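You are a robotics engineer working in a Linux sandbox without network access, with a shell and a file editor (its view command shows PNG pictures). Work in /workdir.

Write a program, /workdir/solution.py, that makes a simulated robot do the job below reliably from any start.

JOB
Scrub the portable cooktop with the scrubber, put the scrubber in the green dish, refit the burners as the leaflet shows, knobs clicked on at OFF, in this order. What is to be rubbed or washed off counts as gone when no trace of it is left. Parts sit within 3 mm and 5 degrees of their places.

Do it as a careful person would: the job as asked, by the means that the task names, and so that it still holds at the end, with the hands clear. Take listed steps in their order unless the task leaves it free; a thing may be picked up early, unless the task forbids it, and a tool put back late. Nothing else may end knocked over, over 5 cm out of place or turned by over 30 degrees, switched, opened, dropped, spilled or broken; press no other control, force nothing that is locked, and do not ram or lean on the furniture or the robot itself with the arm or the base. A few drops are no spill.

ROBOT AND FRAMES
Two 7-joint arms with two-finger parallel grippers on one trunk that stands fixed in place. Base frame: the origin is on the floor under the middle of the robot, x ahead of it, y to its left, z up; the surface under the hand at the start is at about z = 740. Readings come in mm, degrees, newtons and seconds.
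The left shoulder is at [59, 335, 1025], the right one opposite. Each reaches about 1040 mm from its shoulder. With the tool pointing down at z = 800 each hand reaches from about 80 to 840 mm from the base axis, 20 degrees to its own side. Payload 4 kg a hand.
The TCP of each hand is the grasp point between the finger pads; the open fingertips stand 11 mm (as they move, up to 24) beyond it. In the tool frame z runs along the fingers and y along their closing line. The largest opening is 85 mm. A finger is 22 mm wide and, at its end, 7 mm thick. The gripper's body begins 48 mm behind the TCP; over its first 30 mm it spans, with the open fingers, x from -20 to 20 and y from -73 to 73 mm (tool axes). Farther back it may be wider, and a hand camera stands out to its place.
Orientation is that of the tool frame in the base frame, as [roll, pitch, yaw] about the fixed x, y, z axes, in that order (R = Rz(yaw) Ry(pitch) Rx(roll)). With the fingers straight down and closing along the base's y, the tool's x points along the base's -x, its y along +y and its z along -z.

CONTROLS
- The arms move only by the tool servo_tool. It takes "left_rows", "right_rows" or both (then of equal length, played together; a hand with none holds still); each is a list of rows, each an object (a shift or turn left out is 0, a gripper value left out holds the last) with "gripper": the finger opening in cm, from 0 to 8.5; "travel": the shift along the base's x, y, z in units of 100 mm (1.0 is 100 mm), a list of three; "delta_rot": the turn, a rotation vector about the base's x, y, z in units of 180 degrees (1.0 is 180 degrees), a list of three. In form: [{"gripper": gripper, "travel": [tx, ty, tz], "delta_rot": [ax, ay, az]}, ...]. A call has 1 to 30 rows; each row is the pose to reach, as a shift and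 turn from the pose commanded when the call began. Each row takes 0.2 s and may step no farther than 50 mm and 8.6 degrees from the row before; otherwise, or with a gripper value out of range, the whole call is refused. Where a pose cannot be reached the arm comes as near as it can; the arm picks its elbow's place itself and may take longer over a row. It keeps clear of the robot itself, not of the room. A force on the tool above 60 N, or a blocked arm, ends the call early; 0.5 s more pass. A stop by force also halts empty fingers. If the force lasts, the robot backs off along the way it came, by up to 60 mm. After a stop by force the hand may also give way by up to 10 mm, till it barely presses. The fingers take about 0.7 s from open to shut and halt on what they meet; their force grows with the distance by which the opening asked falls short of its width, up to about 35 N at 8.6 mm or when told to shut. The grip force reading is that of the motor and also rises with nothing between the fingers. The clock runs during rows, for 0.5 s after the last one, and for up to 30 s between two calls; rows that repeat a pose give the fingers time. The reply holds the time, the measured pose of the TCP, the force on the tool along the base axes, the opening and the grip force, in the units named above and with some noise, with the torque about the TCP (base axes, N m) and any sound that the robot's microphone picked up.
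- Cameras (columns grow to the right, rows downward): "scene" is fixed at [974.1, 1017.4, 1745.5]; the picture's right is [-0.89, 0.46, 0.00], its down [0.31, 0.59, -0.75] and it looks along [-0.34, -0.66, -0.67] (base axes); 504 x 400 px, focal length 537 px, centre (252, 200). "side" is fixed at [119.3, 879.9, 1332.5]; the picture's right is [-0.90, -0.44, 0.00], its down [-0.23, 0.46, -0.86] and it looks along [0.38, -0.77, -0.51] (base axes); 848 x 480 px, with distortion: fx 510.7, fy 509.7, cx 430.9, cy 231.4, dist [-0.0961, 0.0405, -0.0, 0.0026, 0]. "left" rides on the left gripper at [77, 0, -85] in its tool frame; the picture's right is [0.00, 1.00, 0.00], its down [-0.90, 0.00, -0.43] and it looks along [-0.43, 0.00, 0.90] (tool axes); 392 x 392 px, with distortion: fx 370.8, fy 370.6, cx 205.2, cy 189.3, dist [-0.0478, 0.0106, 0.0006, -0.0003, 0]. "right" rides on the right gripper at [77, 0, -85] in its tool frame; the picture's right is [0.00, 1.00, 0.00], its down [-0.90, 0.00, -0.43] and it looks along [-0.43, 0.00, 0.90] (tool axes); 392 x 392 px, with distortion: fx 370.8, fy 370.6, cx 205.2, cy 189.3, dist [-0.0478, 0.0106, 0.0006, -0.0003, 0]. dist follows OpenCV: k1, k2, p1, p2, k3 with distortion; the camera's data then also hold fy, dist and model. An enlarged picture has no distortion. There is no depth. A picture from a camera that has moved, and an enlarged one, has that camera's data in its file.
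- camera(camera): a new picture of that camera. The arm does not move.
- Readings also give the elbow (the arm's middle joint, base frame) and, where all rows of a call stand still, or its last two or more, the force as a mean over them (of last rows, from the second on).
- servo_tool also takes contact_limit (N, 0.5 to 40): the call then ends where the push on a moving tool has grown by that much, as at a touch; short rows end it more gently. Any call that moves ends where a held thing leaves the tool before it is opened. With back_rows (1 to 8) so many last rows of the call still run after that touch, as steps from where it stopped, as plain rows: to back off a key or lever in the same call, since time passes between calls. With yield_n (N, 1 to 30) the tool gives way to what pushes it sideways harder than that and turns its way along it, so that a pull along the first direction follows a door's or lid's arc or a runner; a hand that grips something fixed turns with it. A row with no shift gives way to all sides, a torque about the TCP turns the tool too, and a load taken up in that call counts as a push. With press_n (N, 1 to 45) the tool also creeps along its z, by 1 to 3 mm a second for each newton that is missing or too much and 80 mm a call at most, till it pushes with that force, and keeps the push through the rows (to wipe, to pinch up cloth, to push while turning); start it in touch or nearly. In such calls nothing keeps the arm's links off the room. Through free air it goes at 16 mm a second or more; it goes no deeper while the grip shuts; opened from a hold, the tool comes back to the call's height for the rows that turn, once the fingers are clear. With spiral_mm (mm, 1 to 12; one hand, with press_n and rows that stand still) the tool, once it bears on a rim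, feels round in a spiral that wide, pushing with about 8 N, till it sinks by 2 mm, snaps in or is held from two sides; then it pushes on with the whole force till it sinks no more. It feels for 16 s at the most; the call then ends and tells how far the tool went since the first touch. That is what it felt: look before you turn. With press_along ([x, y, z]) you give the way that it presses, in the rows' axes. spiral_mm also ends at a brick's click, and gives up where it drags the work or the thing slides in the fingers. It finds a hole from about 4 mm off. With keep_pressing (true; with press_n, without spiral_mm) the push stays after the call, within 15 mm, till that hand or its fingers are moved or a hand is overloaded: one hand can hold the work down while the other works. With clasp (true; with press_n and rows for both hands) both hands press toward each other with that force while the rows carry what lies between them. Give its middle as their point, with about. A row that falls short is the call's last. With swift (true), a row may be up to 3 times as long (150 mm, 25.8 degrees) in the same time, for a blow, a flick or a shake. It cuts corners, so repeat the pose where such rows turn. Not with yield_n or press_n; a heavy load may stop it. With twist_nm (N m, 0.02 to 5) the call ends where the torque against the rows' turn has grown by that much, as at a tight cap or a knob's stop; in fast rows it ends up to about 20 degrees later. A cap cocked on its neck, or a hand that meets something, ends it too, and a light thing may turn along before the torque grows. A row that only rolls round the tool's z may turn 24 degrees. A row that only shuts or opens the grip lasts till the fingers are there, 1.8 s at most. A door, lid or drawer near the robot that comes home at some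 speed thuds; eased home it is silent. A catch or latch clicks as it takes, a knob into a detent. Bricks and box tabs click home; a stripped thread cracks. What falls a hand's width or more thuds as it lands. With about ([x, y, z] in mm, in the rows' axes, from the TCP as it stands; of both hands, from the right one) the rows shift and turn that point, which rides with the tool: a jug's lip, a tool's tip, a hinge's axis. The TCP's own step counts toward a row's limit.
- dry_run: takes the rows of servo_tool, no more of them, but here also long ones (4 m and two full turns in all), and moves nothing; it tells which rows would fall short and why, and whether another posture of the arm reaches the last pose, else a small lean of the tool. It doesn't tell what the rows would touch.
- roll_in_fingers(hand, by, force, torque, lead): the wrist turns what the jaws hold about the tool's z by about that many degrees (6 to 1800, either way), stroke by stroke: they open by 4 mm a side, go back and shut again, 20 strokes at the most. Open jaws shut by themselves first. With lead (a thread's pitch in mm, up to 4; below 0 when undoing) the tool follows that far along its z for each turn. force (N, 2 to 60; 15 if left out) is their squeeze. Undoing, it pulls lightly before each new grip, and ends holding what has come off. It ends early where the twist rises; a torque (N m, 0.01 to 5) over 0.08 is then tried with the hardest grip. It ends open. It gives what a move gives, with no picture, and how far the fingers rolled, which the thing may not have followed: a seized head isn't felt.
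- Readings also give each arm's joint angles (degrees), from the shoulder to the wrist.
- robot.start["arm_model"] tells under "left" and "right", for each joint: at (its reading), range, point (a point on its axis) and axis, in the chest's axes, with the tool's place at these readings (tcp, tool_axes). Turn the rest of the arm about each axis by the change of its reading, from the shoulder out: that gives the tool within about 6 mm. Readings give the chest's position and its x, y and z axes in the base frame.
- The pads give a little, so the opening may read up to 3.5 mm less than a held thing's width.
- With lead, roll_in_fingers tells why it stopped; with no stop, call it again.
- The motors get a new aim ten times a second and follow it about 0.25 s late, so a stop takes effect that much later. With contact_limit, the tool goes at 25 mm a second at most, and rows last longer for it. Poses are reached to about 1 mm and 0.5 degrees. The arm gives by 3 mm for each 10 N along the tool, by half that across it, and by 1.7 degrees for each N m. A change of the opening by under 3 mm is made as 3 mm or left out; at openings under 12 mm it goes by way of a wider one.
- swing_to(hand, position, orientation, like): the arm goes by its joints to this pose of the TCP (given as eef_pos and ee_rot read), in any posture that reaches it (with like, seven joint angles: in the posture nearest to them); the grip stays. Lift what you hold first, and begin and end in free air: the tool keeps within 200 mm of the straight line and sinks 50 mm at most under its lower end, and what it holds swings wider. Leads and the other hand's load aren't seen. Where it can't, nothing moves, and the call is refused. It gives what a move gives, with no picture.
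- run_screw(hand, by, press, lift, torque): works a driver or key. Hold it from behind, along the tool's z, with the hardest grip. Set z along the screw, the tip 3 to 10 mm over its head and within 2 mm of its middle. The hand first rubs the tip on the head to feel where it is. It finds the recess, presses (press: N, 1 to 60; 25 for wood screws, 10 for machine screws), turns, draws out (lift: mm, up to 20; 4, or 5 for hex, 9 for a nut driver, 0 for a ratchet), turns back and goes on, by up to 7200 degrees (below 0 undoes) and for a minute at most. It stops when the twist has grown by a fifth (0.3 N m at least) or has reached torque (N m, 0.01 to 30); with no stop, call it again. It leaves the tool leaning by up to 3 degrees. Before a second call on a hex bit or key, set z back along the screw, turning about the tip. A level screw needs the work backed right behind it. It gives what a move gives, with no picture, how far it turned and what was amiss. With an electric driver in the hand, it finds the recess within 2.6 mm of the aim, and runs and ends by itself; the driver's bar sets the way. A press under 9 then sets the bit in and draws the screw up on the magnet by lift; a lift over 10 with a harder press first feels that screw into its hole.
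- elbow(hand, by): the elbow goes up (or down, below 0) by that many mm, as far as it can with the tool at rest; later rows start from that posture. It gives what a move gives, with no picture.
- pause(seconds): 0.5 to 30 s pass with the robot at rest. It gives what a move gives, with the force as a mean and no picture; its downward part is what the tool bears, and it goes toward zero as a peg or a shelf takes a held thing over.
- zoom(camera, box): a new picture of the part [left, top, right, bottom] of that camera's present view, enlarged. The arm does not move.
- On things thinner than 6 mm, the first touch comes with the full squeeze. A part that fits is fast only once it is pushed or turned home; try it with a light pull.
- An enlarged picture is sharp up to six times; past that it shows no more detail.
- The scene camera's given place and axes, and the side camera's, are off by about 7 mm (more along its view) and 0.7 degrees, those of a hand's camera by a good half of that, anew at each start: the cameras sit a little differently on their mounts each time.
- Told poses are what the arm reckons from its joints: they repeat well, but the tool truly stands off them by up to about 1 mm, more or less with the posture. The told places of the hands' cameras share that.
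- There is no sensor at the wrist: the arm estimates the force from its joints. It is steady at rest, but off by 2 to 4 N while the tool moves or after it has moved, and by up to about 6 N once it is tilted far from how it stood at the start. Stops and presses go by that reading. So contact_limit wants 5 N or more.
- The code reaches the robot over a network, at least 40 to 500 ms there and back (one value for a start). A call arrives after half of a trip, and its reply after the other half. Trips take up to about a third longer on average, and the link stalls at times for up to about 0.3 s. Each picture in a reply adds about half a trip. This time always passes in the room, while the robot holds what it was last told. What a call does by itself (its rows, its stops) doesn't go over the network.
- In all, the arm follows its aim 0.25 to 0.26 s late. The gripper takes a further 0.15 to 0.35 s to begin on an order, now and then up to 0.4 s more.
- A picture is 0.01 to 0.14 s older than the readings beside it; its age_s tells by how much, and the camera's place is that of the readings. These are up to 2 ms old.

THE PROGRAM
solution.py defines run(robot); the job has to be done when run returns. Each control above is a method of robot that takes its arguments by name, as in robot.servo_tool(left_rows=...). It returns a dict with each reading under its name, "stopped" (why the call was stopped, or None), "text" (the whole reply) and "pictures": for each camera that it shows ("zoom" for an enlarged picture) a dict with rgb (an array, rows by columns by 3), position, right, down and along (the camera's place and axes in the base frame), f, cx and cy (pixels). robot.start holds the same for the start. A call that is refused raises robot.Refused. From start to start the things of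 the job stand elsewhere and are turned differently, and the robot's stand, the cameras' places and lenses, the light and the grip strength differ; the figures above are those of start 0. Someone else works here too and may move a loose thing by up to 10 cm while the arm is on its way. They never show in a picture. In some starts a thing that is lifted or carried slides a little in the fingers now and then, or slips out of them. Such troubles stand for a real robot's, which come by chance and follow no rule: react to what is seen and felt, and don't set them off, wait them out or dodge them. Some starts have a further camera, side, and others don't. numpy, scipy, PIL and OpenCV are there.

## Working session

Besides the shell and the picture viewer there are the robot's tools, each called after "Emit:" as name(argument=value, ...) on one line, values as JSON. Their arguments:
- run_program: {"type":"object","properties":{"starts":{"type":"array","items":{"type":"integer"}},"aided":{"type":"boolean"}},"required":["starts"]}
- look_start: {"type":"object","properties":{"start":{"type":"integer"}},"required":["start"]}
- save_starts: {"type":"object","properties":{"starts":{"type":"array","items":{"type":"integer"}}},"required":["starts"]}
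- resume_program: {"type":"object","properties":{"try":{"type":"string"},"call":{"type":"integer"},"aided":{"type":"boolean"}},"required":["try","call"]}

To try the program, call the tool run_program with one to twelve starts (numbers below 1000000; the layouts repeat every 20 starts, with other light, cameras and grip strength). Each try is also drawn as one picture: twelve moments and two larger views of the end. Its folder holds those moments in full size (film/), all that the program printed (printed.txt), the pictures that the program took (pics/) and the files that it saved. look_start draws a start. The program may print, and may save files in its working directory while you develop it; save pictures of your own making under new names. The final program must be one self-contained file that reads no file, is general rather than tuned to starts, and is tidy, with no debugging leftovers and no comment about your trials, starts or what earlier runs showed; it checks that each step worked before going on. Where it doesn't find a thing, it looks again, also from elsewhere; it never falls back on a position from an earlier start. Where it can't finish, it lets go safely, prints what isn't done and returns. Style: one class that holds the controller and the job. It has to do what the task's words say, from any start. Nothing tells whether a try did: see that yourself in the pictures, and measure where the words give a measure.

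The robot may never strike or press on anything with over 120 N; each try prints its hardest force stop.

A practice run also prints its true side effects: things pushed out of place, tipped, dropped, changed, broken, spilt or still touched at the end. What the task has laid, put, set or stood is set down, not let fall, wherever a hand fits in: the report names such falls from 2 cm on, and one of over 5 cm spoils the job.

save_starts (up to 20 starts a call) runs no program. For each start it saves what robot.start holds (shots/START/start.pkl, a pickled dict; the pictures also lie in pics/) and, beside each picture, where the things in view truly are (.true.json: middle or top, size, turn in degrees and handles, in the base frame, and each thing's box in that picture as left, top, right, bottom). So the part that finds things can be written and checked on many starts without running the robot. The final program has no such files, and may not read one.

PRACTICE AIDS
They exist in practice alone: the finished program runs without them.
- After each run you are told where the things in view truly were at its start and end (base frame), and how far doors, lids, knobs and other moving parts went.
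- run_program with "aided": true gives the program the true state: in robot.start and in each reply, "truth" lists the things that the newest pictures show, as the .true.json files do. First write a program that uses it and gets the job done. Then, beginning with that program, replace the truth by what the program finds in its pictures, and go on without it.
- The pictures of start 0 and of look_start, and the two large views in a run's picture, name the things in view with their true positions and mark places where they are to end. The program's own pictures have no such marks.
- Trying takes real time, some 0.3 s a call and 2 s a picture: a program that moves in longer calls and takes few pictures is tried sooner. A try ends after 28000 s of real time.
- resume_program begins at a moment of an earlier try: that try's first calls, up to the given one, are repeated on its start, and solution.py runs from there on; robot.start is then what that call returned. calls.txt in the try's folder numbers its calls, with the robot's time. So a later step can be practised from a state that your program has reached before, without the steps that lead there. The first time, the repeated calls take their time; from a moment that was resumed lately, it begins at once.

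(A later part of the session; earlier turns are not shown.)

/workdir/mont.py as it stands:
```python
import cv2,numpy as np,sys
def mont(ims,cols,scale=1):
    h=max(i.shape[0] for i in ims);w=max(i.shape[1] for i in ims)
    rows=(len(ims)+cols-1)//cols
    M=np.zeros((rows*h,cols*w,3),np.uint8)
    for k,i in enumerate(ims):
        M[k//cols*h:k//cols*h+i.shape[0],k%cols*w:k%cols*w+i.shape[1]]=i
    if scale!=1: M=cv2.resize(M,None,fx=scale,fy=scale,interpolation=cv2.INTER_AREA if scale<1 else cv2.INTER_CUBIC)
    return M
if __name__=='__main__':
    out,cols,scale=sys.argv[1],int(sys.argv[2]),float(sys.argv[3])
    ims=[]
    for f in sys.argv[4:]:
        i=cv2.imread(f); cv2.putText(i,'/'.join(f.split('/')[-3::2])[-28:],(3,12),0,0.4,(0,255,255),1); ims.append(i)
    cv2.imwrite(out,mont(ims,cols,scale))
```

View /workdir/runs/005_start0/film.png

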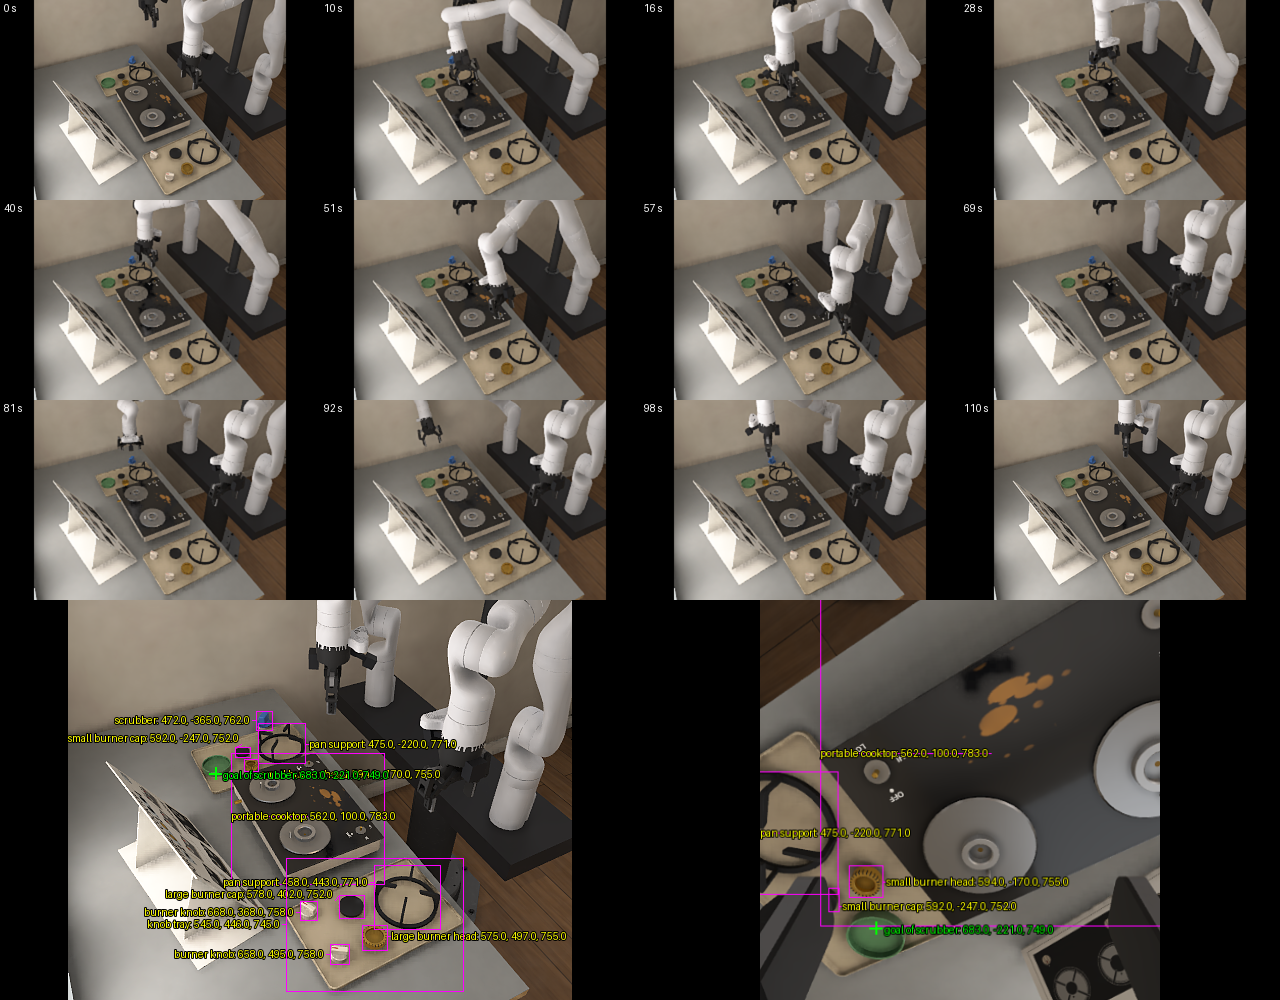

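```bash
cd /workdir; R=runs/005_start0; python3 mont.py v/a.png 5 1 $R/x_{c0,bl0,blz0,sl0,c2,bl2,blz2,sl2,c4,bl4,blz4,sl4,bs9,bsz9,ss9}.png; python3 mont.py v/b.png 5 1 $R/x_{lh15,lc15,kn15,su15,su14,lh13,lc13,kn13,su13,kn14,sh19,sc19,di19,sb17,sb18}.png
```

```text
(no output)
```

View /workdir/v/a.png

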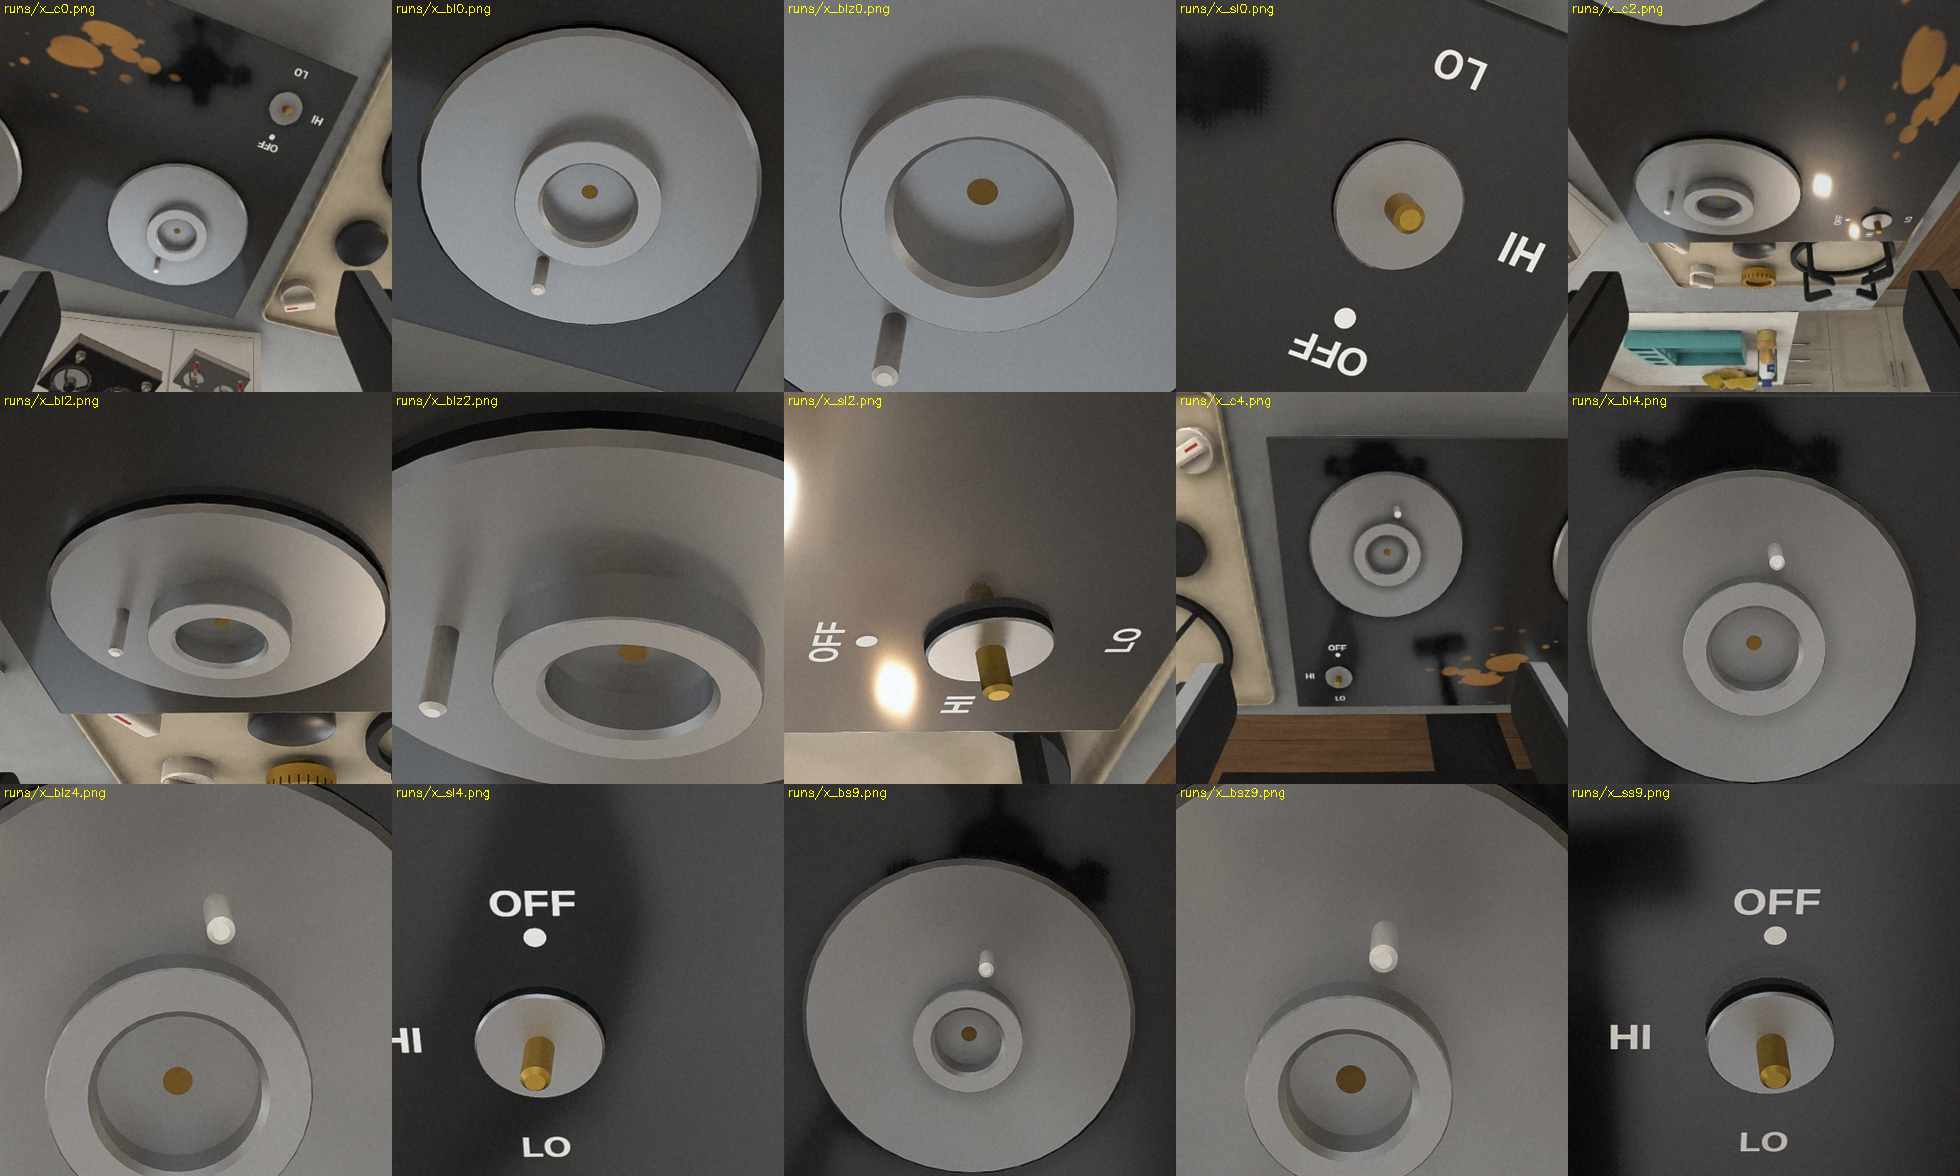

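View /workdir/v/b.png

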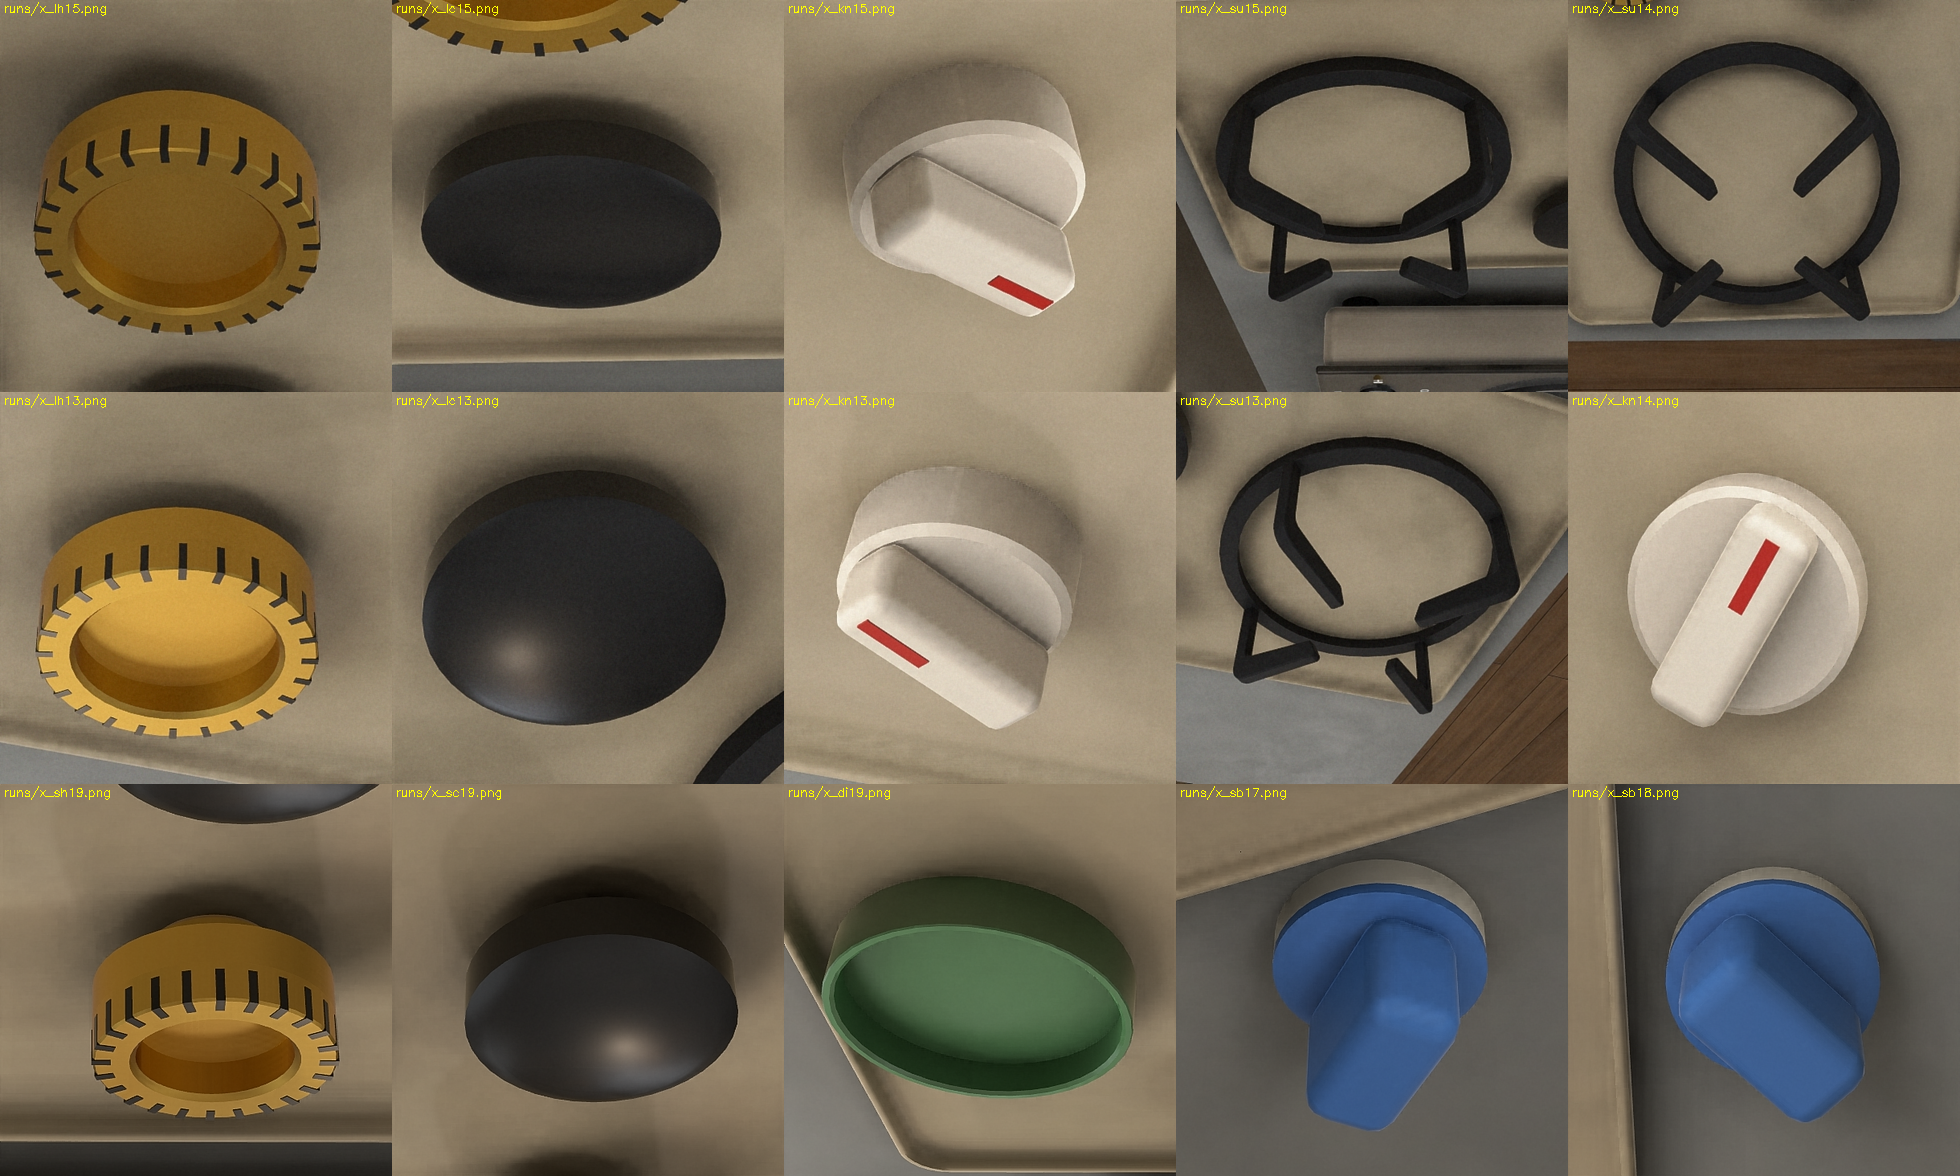

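```bash
cd /workdir; cat > geo.py <<'E'
import pickle,cv2,numpy as np,glob
from scipy.spatial.transform import Rotation as Rot
from scipy.optimize import least_squares
R='runs/005_start0'
def L(n): return pickle.load(open(f'{R}/x_{n}.pkl','rb'))
def cam(p,cal):
    M=np.array([p['right'],p['down'],p['along']]); U,_,V=np.linalg.svd(M); M=U@V
    return np.array(p['position'])+M.T@cal[:3], Rot.from_rotvec(np.radians(cal[3:6])).as_matrix()@M
def proj(p,cal,P):
    C,M=cam(p,cal); d=(np.array(P)-C)@M.T
    return np.stack([p['cx']+p['f']*d[...,0]/d[...,2],p['cy']+p['f']*d[...,1]/d[...,2]],-1)
def back(p,cal,uv,z):
    C,M=cam(p,cal); uv=np.array(uv,float)
    d=np.stack([(uv[...,0]-p['cx'])/p['f'],(uv[...,1]-p['cy'])/p['f'],np.ones(uv.shape[:-1])],-1)@M
    return C+d*((z-C[2])/d[...,2])[...,None]
def blobs(m):
    cs,_=cv2.findContours(m.astype(np.uint8),cv2.RETR_EXTERNAL,cv2.CHAIN_APPROX_NONE); out=[]
    for c in cs:
        if len(c)<15: continue
        (x,y),(a,b),t=cv2.fitEllipse(c); A=cv2.contourArea(c)
        mm=np.zeros(m.shape,np.uint8); cv2.drawContours(mm,[c],-1,1,-1)
        if abs(A/(np.pi*a*b/4)-1)<.04 and m[mm>0].mean()>.97:
            yy,xx=np.nonzero(mm); out.append((xx.mean(),yy.mean(),max(a,b),min(a,b)))
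    return out
if __name__=='__main__':
    obs=[]
    for k in range(12):
        for j,(nm,idx) in enumerate([('blz' if k<8 else 'bsz',0),('sl' if k<8 else 'ss',1)]):
            p=L(f'{nm}{k}'); im=cv2.GaussianBlur(p['rgb'].astype(np.float32),(0,0),1)
            if j==0: s=im[...,0]-im[...,2]; m=s>(np.median(s)+s.max())/2
            else: s=im.min(2); m=s>(np.median(s)+np.percentile(s,99.7))/2*1.0
            b=[q for q in blobs(m) if 12<q[2]<40]
            print(nm,k,np.round(b,1).tolist(),p['f'],p['cx'],p['cy'])
            if len(b)==1 and k not in (2,6,10): obs.append((p,idx+(2 if k>=8 else 0),np.array(b[0][:2]),k))
    for off in (0,0.5):
        def res(x):
            P=x[6:].reshape(4,3)
            return np.concatenate([(proj(p,x[:6],P[i])-(uv+off))/p['f']*280 for p,i,uv,k in obs]+[x[:3]/40,x[3:6]/4])
        x0=np.r_[np.zeros(6),615,200,795,495,240,792,615,0,795,495,-40,792]
        r=least_squares(res,x0,loss='soft_l1',f_scale=.5); print(off,np.round(r.x[:6],2),np.round(r.x[6:].reshape(4,3),2),r.cost)
    for o,e in zip(obs,r.fun.reshape(-1,2)): print(o[3],o[1],np.round(e,2))
    for k in range(0,12,3):
        p=L(f'c{k}'); t,Rt=p['tool']; print(np.round(Rt.T@(p['position']-t),2), np.round(Rt.T@p['along'],4), np.round(Rt.T@p['right'],4))
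E
python3 geo.py
```

```text
blz 0 [[198.0, 191.2, 29.5, 24.8]] 1702.2 328.4 1.5
sl 0 [[168.7, 317.8, 21.4, 19.2]] 1430.6 -88.0 520.7
blz 1 [[228.5, 213.2, 29.7, 25.8]] 1300.3 431.3 135.3
sl 1 [[143.3, 288.5, 21.3, 18.0]] 1195.2 -219.2 285.5
blz 2 [[240.2, 260.3, 29.4, 15.1]] 1416.2 446.3 226.2Traceback (most recent call last):
  File "/workdir/geo.py", line 32, in <module>
    b=[q for q in blobs(m) if 12<q[2]<40]
                  ~~~~~^^^
  File "/workdir/geo.py", line 22, in blobs
    if abs(A/(np.pi*a*b/4)-1)<.04 and m[mm>0].mean()>.97:
           ~^^~~~~~~~~~~~~
ZeroDivisionError: float division by zero
```

```bash
cd /workdir; sed -i 's/        if abs(A\/(np.pi/        if a*b>0 and abs(A\/(np.pi/' geo.py; python3 geo.py | tail -32
```

```text
bsz 11 [[204.4, 193.3, 29.2, 24.1]] 1461.6 236.2 -18.8
ss 11 [[127.0, 277.1, 21.2, 20.4]] 1147.2 187.0 594.4
0 [ 1.35 -3.11  6.92 -0.11 -0.46  0.13] [[596.25 202.09 809.23]
 [490.66 246.96 803.16]
 [596.35   2.2  809.37]
 [491.12 -43.4  803.09]] 0.16126914888659138
0.5 [ 1.26 -3.21  6.92 -0.11 -0.46  0.13] [[596.25 202.09 809.22]
 [490.66 246.96 803.16]
 [596.35   2.2  809.36]
 [491.12 -43.4  803.09]] 0.16239303166765262
0 0 [-0.05 -0.09]
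0 1 [ 0.01 -0.1 ]
1 0 [-0.08 -0.09]
1 1 [-0.14 -0.1 ]
3 0 [-0.09  0.13]
3 1 [-0.06  0.17]
4 0 [-0.12 -0.07]
4 1 [-0.12  0.01]
5 0 [0.09 0.09]
5 1 [0.03 0.03]
7 0 [ 0.01 -0.04]
7 1 [0.03 0.02]
8 2 [0.1  0.16]
8 3 [0.12 0.04]
9 2 [-0.02 -0.03]
9 3 [0.07 0.02]
11 2 [ 0.14 -0.1 ]
11 3 [ 0.11 -0.05]
[ 76.41   1.41 -84.53] [-4.318e-01 -8.000e-04  9.019e-01] [-2.e-04  1.e+00  7.e-04]
[ 76.16  -1.07 -84.3 ] [-0.4293 -0.0016  0.9031] [-3.0e-04  1.0e+00  1.7e-03]
[ 77.6    0.39 -84.99] [-4.297e-01 -5.000e-04  9.030e-01] [-1.6e-03  1.0e+00 -3.0e-04]
[ 77.01  -1.14 -84.84] [-4.296e-01 -7.000e-04  9.031e-01] [2.e-04 1.e+00 9.e-04]
```

```bash
cd /workdir; python3 - <<'E'
from geo import *
for k in range(24):
    for nm in ['c','sl','ss','kn','sc']:
        try: p=L(f'{nm}{k}')
        except: continue
        t,Rt=p['tool']
        M=np.array([p['right'],p['down'],p['along']])
        M0=np.array([[0,1,0],[-.9025,0,-.4307],[-.4307,0,.9025]])@Rt.T
        print(k,nm,p['hand'],np.round(t),np.round(p['position']-t-Rt@[77,0,-85],2),np.round(Rot.from_matrix(M.T@M0).as_rotvec(degrees=True),2),p['age_s'])
E
```

```text
0 c left [ 499.  187. 1012.] [ 0.07  1.53 -0.47] [-0.02 -0.08 -0.01] 0.051
0 sl left [ 499.  187. 1012.] [-0.13  1.83 -0.27] [-0.04 -0.11 -0.04] 0.038
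1 c left [542. 181. 950.] [-0.02  1.28 -0.36] [ 0.06 -0.06 -0.03] 0.021
1 sl left [542. 181. 950.] [-0.12  1.38 -0.16] [ 0.05 -0.09 -0.07] 0.044
2 c left [560.  72. 935.] [ 0.45  1.75 -0.72] [ 0.06 -0.03  0.  ] 0.037
2 sl left [560.  72. 935.] [ 0.25  1.45 -0.72] [ 0.01 -0.01 -0.03] 0.047
3 c left [585. 186. 950.] [ 0.16  1.36 -0.7 ] [ 0.01 -0.13 -0.02] 0.045
3 sl left [585. 186. 950.] [ 0.06  1.16 -0.9 ] [ 0.03 -0.1  -0.05] 0.044
4 c left [ 625.  210. 1012.] [-0.15  1.22 -0.33] [ 0.02 -0.12 -0.05] 0.028
4 sl left [ 625.  210. 1012.] [-0.25  1.12 -0.13] [ 0.02 -0.15 -0.1 ] 0.027
5 c left [585. 234. 950.] [ 0.17  1.34 -0.5 ] [-0.   -0.09 -0.07] 0.041
5 sl left [585. 234. 950.] [ 0.27  1.24 -0.7 ] [ 0.02 -0.07 -0.12] 0.04
6 c left [560. 349. 934.] [ 0.38  0.52 -0.31] [ 0.07 -0.06 -0.07] 0.034
6 sl left [560. 349. 934.] [ 0.58  0.32 -0.11] [ 0.11 -0.06 -0.13] 0.047
7 c left [563. 206. 954.] [ 0.33  1.14 -0.15] [ 0.03 -0.06  0.  ] 0.041
7 sl left [563. 206. 954.] [ 0.33  1.34 -0.35] [-0.01 -0.01  0.01] 0.021
8 c left [ 560.   54. 1013.] [ 0.55  1.55 -0.4 ] [ 0.02 -0.02 -0.04] 0.037
8 ss left [ 560.   54. 1013.] [ 0.45  1.75 -0.3 ] [ 0.   -0.02  0.  ] 0.039
9 c left [613.  -9. 985.] [ 0.01  1.14 -0.16] [ 0.05 -0.07  0.01] 0.038
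9 ss left [613.  -9. 985.] [ 0.01  1.24 -0.06] [ 0.04 -0.08  0.05] 0.051
10 c left [601. -38. 975.] [ 0.14  1.19 -0.89] [-0.01 -0.    0.03] 0.035
10 ss left [601. -38. 975.] [ 0.04  1.19 -0.99] [-0.01  0.01  0.04] 0.024
11 c left [519. -25. 968.] [ 0.52  1.34 -0.3 ] [-0.02 -0.08  0.06] 0.028
11 ss left [519. -25. 968.] [ 0.52  1.24 -0.5 ] [-0.   -0.06  0.11] 0.051
12 c left [540. 413. 954.] [ 0.52  1.06 -0.37] [ 0.06 -0.02 -0.02] 0.025
12 kn left [540. 413. 954.] [ 0.52  0.76 -0.17] [ 0.09 -0.05 -0.02] 0.038
13 c left [632. 327. 924.] [ 0.04  1.4  -0.19] [-0.01 -0.05 -0.1 ] 0.036
13 kn left [632. 327. 924.] [-0.16  1.4   0.11] [-0.04 -0.08 -0.15] 0.02
14 c left [647. 439. 955.] [ 0.06  1.05 -0.7 ] [ 0.06 -0.05 -0.08] 0.031
14 kn left [647. 439. 955.] [-0.04  1.15 -0.7 ] [ 0.07 -0.06 -0.1 ] 0.021
15 c left [590. 587. 900.] [0.43 0.65 0.28] [ 0.09 -0.09 -0.12] 0.023
15 kn left [590. 587. 900.] [0.43 0.55 0.48] [ 0.13 -0.09 -0.16] 0.046
16 c right [ 562. -187.  955.] [ 0.09 -0.07 -0.47] [ 0.01 -0.06 -0.09] 0.046
16 sc right [ 562. -187.  955.] [-0.11 -0.17 -0.37] [ 0.01 -0.06 -0.11] 0.028
17 c right [ 651. -103.  923.] [-0.05 -0.35 -0.17] [ 0.12 -0.09 -0.01] 0.025
17 sc right [ 651. -103.  923.] [-0.05 -0.35  0.03] [ 0.14 -0.1   0.01] 0.024
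18 c right [ 667. -215.  955.] [ 0.9  -0.38  0.13] [ 0.03 -0.1   0.03] 0.034
18 sc right [ 667. -215.  955.] [ 0.7  -0.48 -0.67] [ 0.01 -0.03  0.04] 0.022
19 c right [ 611. -361.  900.] [-0.11  0.74 -0.32] [-0.01 -0.11 -0.04] 0.047
19 sc right [ 611. -361.  900.] [-0.11  0.84 -0.12] [-0.04 -0.13 -0.01] 0.036
20 c right [ 540.  -76. 1076.] [ 1.03 -0.25 -0.33] [ 0.09 -0.07 -0.04] 0.022
20 ss right [ 540.  -76. 1076.] [ 1.13 -0.25 -0.83] [ 0.12 -0.01  0.  ] 0.031
21 c right [ 611.   -5. 1075.] [-0.04  0.22 -0.16] [ 0.03 -0.1  -0.04] 0.035
21 ss right [ 611.   -5. 1075.] [-0.04  0.22 -0.36] [ 0.01 -0.08 -0.06] 0.043
22 c right [ 606.    8. 1068.] [-0.7   0.66  0.03] [-0.04 -0.13 -0.03] 0.039
22 ss right [ 606.    8. 1068.] [-0.7   0.76  0.43] [-0.04 -0.19 -0.06] 0.04
23 c right [ 457.   69. 1077.] [ 0.44 -0.1  -0.67] [ 0.04 -0.05 -0.05] 0.023
23 ss right [ 457.   69. 1077.] [ 0.44 -0.1  -0.87] [ 0.02 -0.02 -0.07] 0.029
```

```bash
cd /workdir; cat > meas.py <<'E'
from geo import *
from scipy.ndimage import map_coordinates
from mont import mont
CAL={'left':np.array([1.35,-3.11,6.92,-.11,-.46,.13]),'right':np.zeros(6)}
def circ(c,r,z,C,part='all',n=72):
    a=np.arctan2(C[1]-c[1],C[0]-c[0])
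    t={'all':np.linspace(-np.pi,np.pi,n,endpoint=False),'near':np.linspace(-1.1,1.1,n//2),'far':np.linspace(2,2*np.pi-2,n//2)}[part]+a
    P=np.stack([c[0]+r*np.cos(t),c[1]+r*np.sin(t),0*t+z],1); T=np.stack([-np.sin(t),np.cos(t),0*t],1); return P,T
def seg(a,b,n=12):
    a=np.array(a,float);b=np.array(b,float); t=np.linspace(0,1,n)[:,None]
    return a+(b-a)*t, np.tile((b-a)/np.linalg.norm(b-a),(n,1))
def fit(names,model,par,fixed=(),widths=(1.5,1,.6,.5),out='v/a.png',cols=4,calfree=None):
    V=[L(n) for n in names]; par=dict(par); keys=[k for k in par if k not in fixed]
    ims=[cv2.GaussianBlur(p['rgb'].astype(np.float32),(0,0),.8) for p in V]
    def cal(p,q): return np.array([q[f'c{i}'] for i in range(6)]) if 'c0' in q else CAL[p['hand']]
    def pts(p,q):
        C,_=cam(p,cal(p,q)); cs=model(q,C); return np.vstack([c[0] for c in cs]),np.vstack([c[1] for c in cs])
    for w in widths:
        ob=[]
        for p,im in zip(V,ims):
            P,T=pts(p,par); uv=proj(p,cal(p,par),P); t=proj(p,cal(p,par),P+T*.1)-uv; t/=np.linalg.norm(t,axis=1)[:,None]; nn=np.c_[t[:,1],-t[:,0]]
            sc=p['f']/np.linalg.norm(P.mean(0)-p['position']); s=np.arange(-int(w*sc*2)-2,int(w*sc*2)+3)*.5
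            S=uv[:,None]+nn[:,None]*s[None,:,None]
            pr=np.stack([sum(map_coordinates(im[...,c],[S[...,1]+k*t[:,1:],S[...,0]+k*t[:,:1]],order=1,mode='nearest') for k in(-2,0,2))/3 for c in range(3)],-1)
            g=np.linalg.norm(np.gradient(pr,axis=1),axis=2); i=g[:,1:-1].argmax(1)+1; r=np.arange(len(i))
            a,b,c=g[r,i-1],g[r,i],g[r,i+1]; ok=(b>=a)&(b>=c)&(b>.9)&(uv.min(1)>3)&(uv.max(1)<388)
            d=s[i]+.25*(a-c)/np.minimum(a-2*b+c,-1e-6)
            ob.append((uv+nn*np.clip(d,-50,50)[:,None],nn,ok,sc))
        def res(x):
            q=dict(par,**dict(zip(keys,x)))
            return np.concatenate([(((proj(p,cal(p,q),pts(p,q)[0])-e)*nn).sum(1)/sc)[ok] for p,(e,nn,ok,sc) in zip(V,ob)]+[(x-[par[k] for k in keys])*.02])
        r=least_squares(res,[par[k] for k in keys],loss='cauchy',f_scale=w/4); par.update(zip(keys,r.x))
    print({k:round(float(v),2) for k,v in par.items()},'med',np.median(abs(r.fun)).round(3))
    o=[]
    for p in V:
        im=cv2.resize(p['rgb'][...,::-1],None,fx=1.25,fy=1.25,interpolation=cv2.INTER_CUBIC); im=(255*(im/255.)**.7).astype(np.uint8)
        for u in proj(p,cal(p,par),pts(p,par)[0]): cv2.circle(im,tuple(int(v) for v in (u+.5)*1.25*4-2),4,(0,0,255),-1,cv2.LINE_AA,2)
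        o.append(im)
    cv2.imwrite(out,mont(o,cols)); return par
def tri(obs):
    def res(x): return np.concatenate([(proj(L(n),CAL[L(n)['hand']],x)-uv) for n,uv in obs])
    r=least_squares(res,[550,100,800]); print(np.round(r.x,2),np.round(r.fun,1)); return r.x
E
cat > m1.py <<'E'
from meas import *
def burner(q,C):
    c=(q['x'],q['y'])
    return [circ(c,q['rd'],q['zd'],C,'far'),circ(c,q['rd2'],q['zd2'],C,'near'),circ(c,q['ro'],q['zs'],C),circ(c,q['ri'],q['zs'],C,'near'),circ(c,q['ri2'],q['zs2'],C,'far'),circ(c,q['rj'],q['zj'],C,'far')]
fit(['bl0','bl1','bl2','bl4','bl5','bl6','blz0','blz4'],burner,dict(x=596.25,y=202.1,rd=60,zd=809,rd2=61,zd2=806,ro=26,zs=819,ri=17.5,zs2=818,ri2=17,rj=2.5,zj=809.2),widths=(3,2,1.5,1,.6,.5))
fit(['bs8','bs9','bs11','bsz8','bsz9','bsz11'],burner,dict(x=596.35,y=2.2,rd=60,zd=809,rd2=61,zd2=806,ro=19,zs=819,ri=12.5,zs2=818,ri2=11.5,rj=2.5,zj=809.2),widths=(2,1.5,1,.6,.5),out='v/b.png')
def stem(q,C):
    c=(q['x'],q['y'])
    return [circ(c,q['rw'],q['zw'],C),circ(c,q['rs'],q['zs'],C,'far'),circ(c,q['rs'],q['zw2'],C,'near'),circ((q['dx'],q['dy']),q['rdot'],q['zg'],C)]
fit(['sl0','sl1','sl2','sl3','sl4','sl5','sl6','sl7'],stem,dict(x=465.5,y=247,rw=13,zw=807,zw2=807,rs=3,zs=820,dx=490.66,dy=246.96,rdot=2,zg=803.1),widths=(3,2,1.5,1,.6,.5),out='v/c.png')
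E
python3 m1.py; python3 mont.py v/d.png 1 1 v/a.png v/c.png
```

```text
{'x': 596.3, 'y': 202.22, 'rd': 60.48, 'zd': 809.18, 'rd2': 62.66, 'zd2': 806.8, 'ro': 25.78, 'zs': 818.65, 'ri': 17.58, 'zs2': 817.65, 'ri2': 16.06, 'rj': 4.01, 'zj': 806.13} med 0.098
{'x': 596.38, 'y': 2.31, 'rd': 60.41, 'zd': 809.14, 'rd2': 62.66, 'zd2': 806.37, 'ro': 19.81, 'zs': 818.39, 'ri': 13.53, 'zs2': 817.69, 'ri2': 12.02, 'rj': 2.76, 'zj': 809.52} med 0.103
{'x': 465.61, 'y': 246.84, 'rw': 12.95, 'zw': 805.19, 'zw2': 805.83, 'rs': 2.95, 'zs': 815.2, 'dx': 490.69, 'dy': 246.94, 'rdot': 2.2, 'zg': 803.21} med 0.073
```

View /workdir/v/d.png

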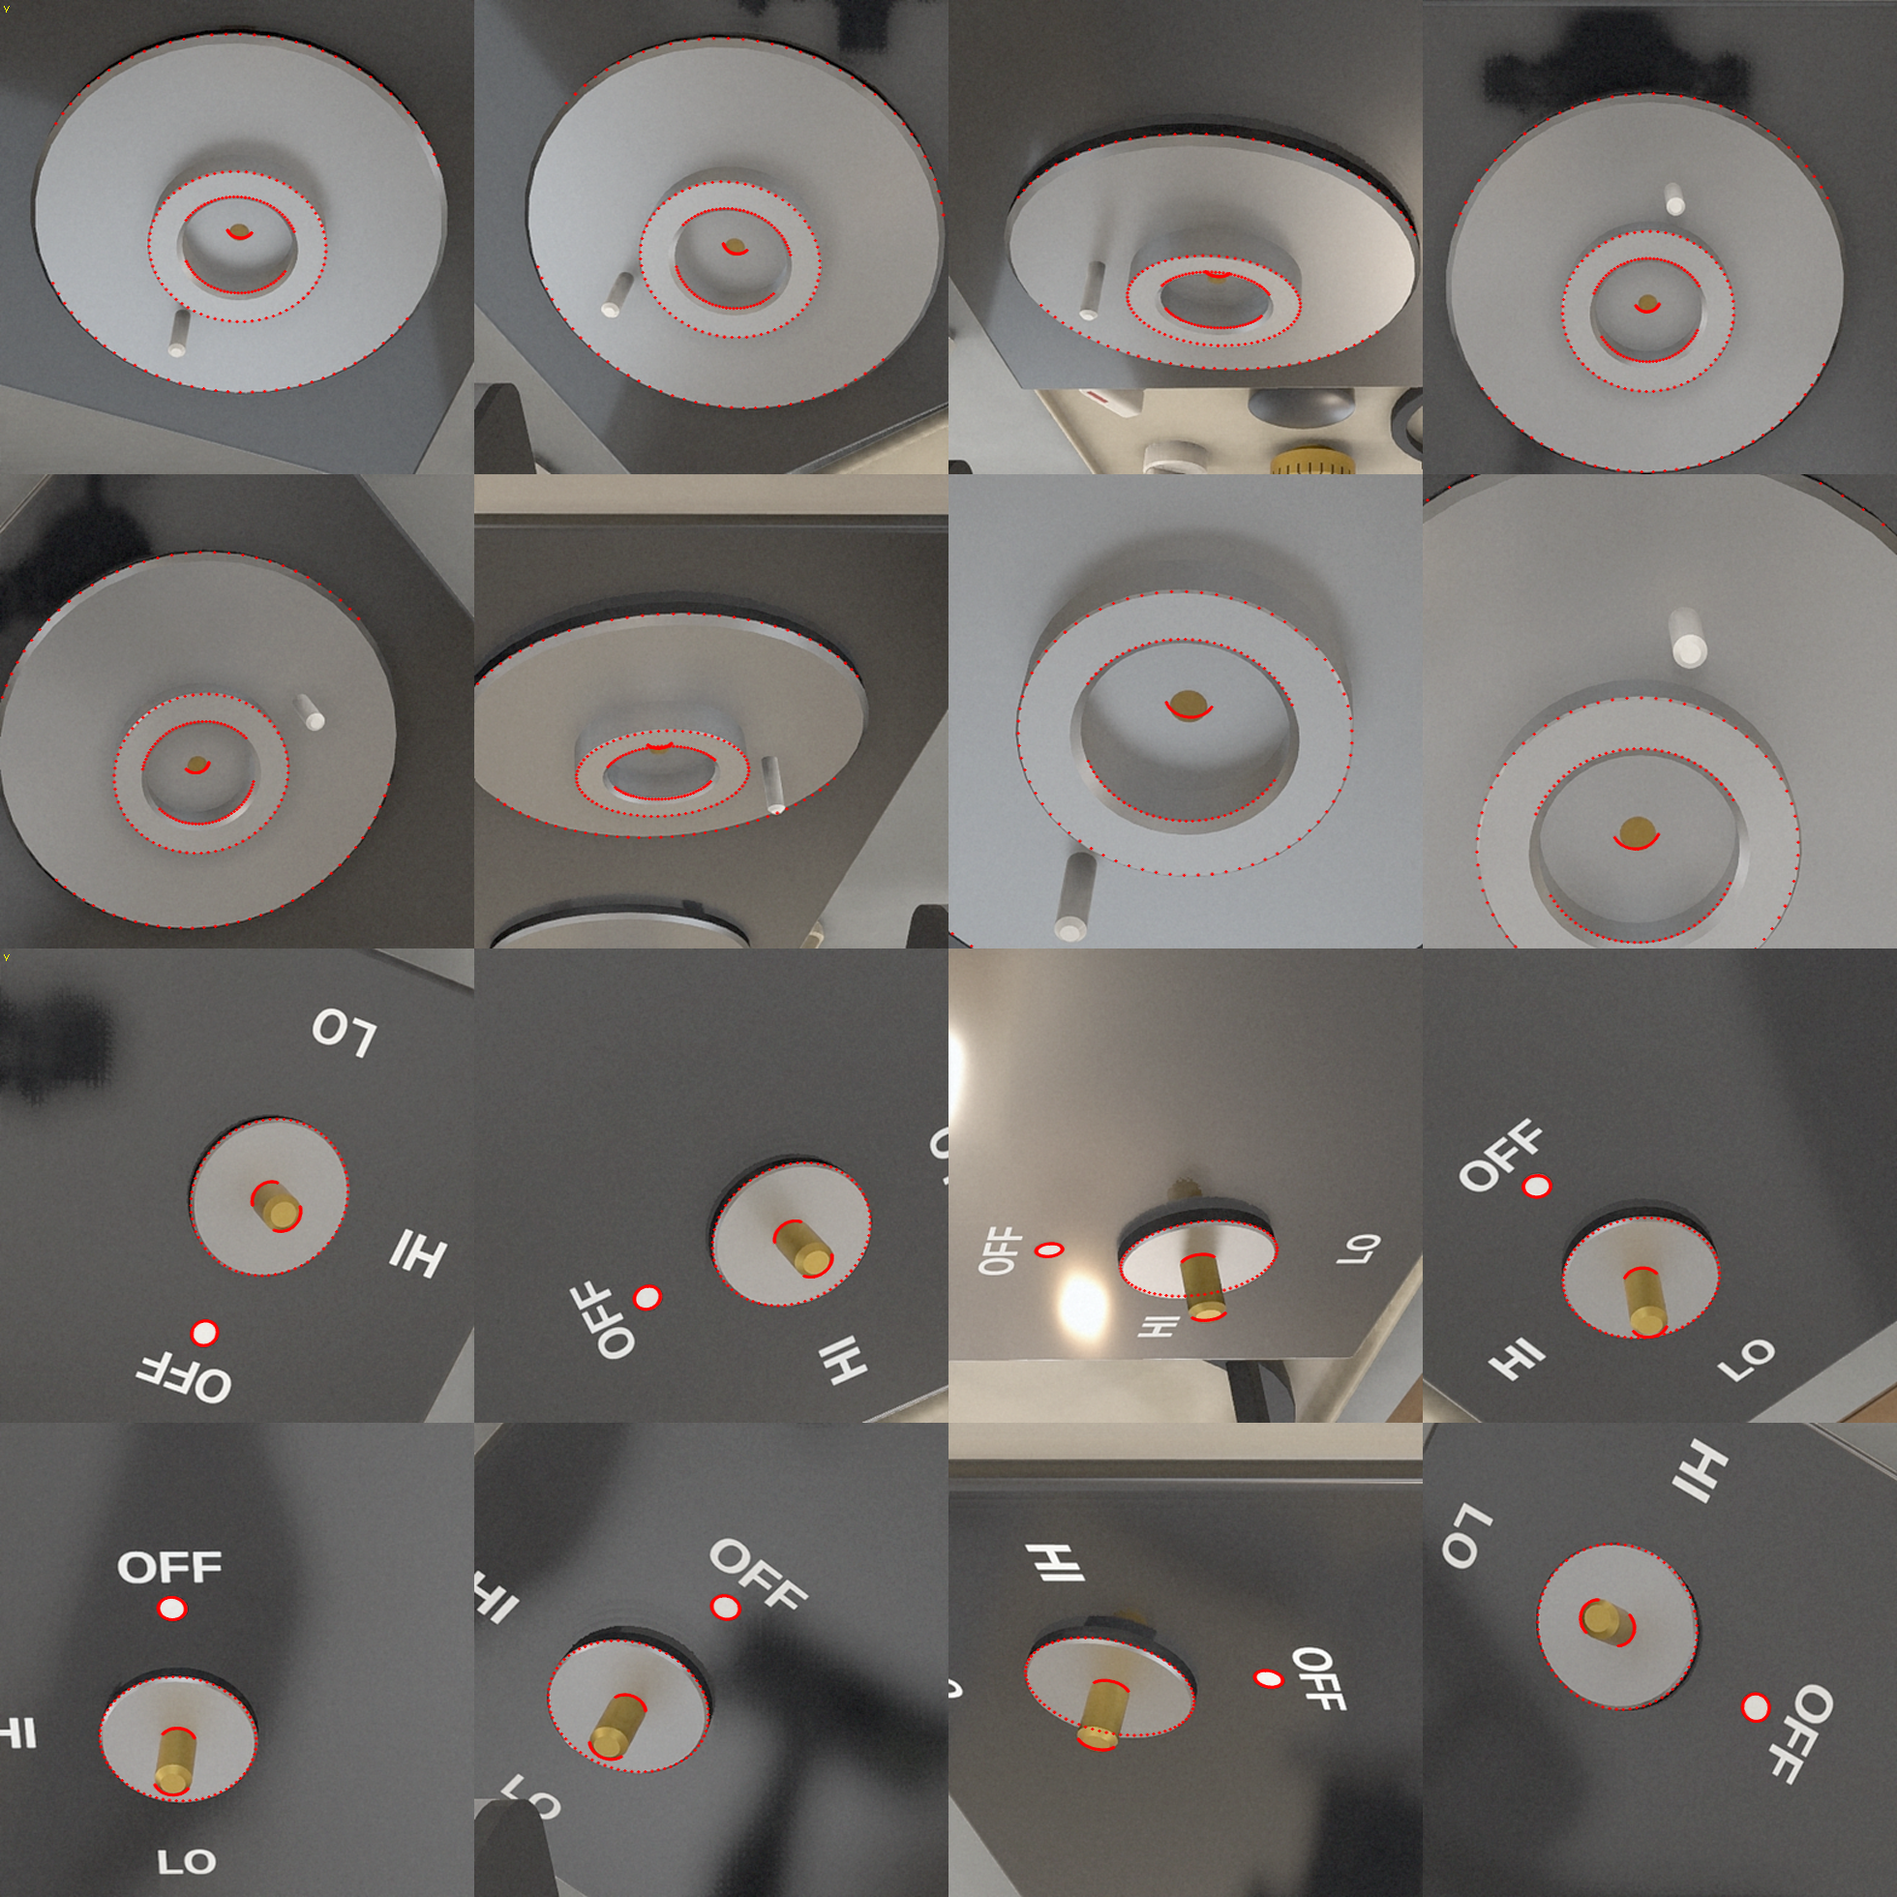

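```bash
cd /workdir; cat > m2.py <<'E'
from meas import *
import meas
def cook(q,C):
    x0,x1,y0,y1,z=q['x0'],q['x1'],q['y0'],q['y1'],803
    return [seg((x0,y0,z),(x0,y1,z),30),seg((x1,y0,z),(x1,y1,z),30),seg((x0,y0,z),(x1,y0,z),30),seg((x0,y1,z),(x1,y1,z),30)]
import geo
# igniter, corners
tri([('blz0',(100,376)),('blz2',(40,317)),('blz4',(221,146))])
tri([('bsz9',(207,173)),('bs9',(202,185)),('bs8',(0,0))][:2])
for n,uv in [('c0',(358,77)),('c0',(238,317)),('c4',(91,45)),('c4',(122,314))]:
    p=L(n); K=np.array([[p['f'],0,p['cx']],[0,p['f'],p['cy']],[0,0,1]]); u=cv2.undistortPoints(np.array([[uv]],float),K,p['dist'],P=K)[0,0]
    print(back(p,CAL['left'],u,803).round(1))
def rc(q,C):
    o=[]
    for c,ro,ri in [((596.38,2.31),19.81,13.53)]:
        o+=[circ(c,60.45,809.15,C,'far'),circ(c,62.66,806.5,C,'near'),circ(c,ro,818.5,C),circ(c,ri,818.5,C,'near')]
    o+=[circ((466.05,-43.3),12.95,805.2,C),circ((491.1,-43.3),2.2,803.2,C)]
    return o
obs=[]
for k in (20,21,22,23):
    for nm,P in (('bs',[596.38,2.31,809.3]),('ss',[491.1,-43.3,803.15])):
        p=L(f'{nm}{k}'); im=cv2.GaussianBlur(p['rgb'].astype(np.float32),(0,0),1)
        if nm=='bs': s=im[...,0]-im[...,2]; m=s>(np.median(s)+s.max())/2
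        else: s=im.min(2); m=s>(np.median(s)+np.percentile(s,99.7))/2*1.0
        u=proj(p,np.zeros(6),P); b=[q for q in blobs(m) if np.hypot(*(u-q[:2]))<40]
        if len(b)==1: obs.append((p,P,b[0][:2]))
r=least_squares(lambda x:np.concatenate([(proj(p,x,P)-uv)/p['f']*380 for p,P,uv in obs]+[x[:3]/20,x[3:]/2]),np.zeros(6)); print(len(obs),r.x.round(2),r.fun.round(2))
CAL['right']=r.x
def head(q,C):
    c=(q['x'],q['y']); return [circ(c,q['r'],q['zb'],C,'near'),circ(c,q['r'],q['zt'],C,'far'),circ(c,q['ri'],q['zt2'],C,'near'),circ(c,q['ri2'],q['zt3'],C,'far')]
fit(['lh12','lh13','lh14','lh15'],head,dict(x=575.5,y=498.5,r=26,zb=752,zt=766,ri=19,zt2=766,ri2=18,zt3=765),fixed=['r','zt2'],widths=(3,2,1.5,1,.6,.5),out='v/a1.png')
def cap(q,C):
    c=(q['x'],q['y']); return [circ(c,q['r'],q['zb'],C,'near'),circ(c,q['r'],q['zt'],C,'far'),circ(c,q['r'],q['zt'],C,'near')]
fit(['lc12','lc13','lc14','lc15'],cap,dict(x=578.5,y=403.5,r=28,zb=750,zt=757),widths=(3,2,1.5,1,.6,.5),out='v/a2.png')
fit(['sh16','sh17','sh18','sh19'],head,dict(x=594,y=-168,r=20,zb=752,zt=766,ri=13,zt2=766,ri2=12,zt3=765),fixed=['r','zt2'],widths=(3,2,1.5,1,.6,.5),out='v/a3.png')
fit(['sc16','sc17','sc18','sc19'],cap,dict(x=592,y=-245,r=22,zb=750,zt=757),widths=(3,2,1.5,1,.6,.5),out='v/a4.png')
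E
python3 m2.py; python3 mont.py v/d.png 1 .7 v/a?.png
```

```text
[631.41 195.11 826.55] [-0.5  1.   0.4 -0.8 -0.5  0.5]
[ 350.34   15.36 -182.89] [-0.  -0.   0.   0.1]
[424.7 289.3 803. ]
[677.5 294.6 803. ]
[682.7 289.9 803. ]
[426.8 290.1 803. ]
8 [-9.79 -2.28  9.48 -0.27 -1.21  0.07] [-0.56  1.47  1.16  0.88 -0.7  -0.51 -0.85  0.27 -0.18 -0.78 -0.73  0.16
  1.53 -0.29  0.43 -1.15 -0.49 -0.11  0.47 -0.13 -0.6   0.04]
{'x': 575.14, 'y': 498.32, 'r': 26.0, 'zb': 751.96, 'zt': 765.86, 'ri': 19.93, 'zt2': 766.0, 'ri2': 18.9, 'zt3': 765.19} med 0.075
{'x': 578.72, 'y': 403.09, 'r': 28.02, 'zb': 749.88, 'zt': 757.45} med 0.033
{'x': 594.05, 'y': -168.54, 'r': 20.0, 'zb': 753.22, 'zt': 765.21, 'ri': 13.52, 'zt2': 766.0, 'ri2': 15.27, 'zt3': 763.25} med 0.148
{'x': 592.46, 'y': -244.74, 'r': 21.76, 'zb': 751.46, 'zt': 758.68} med 0.142
```

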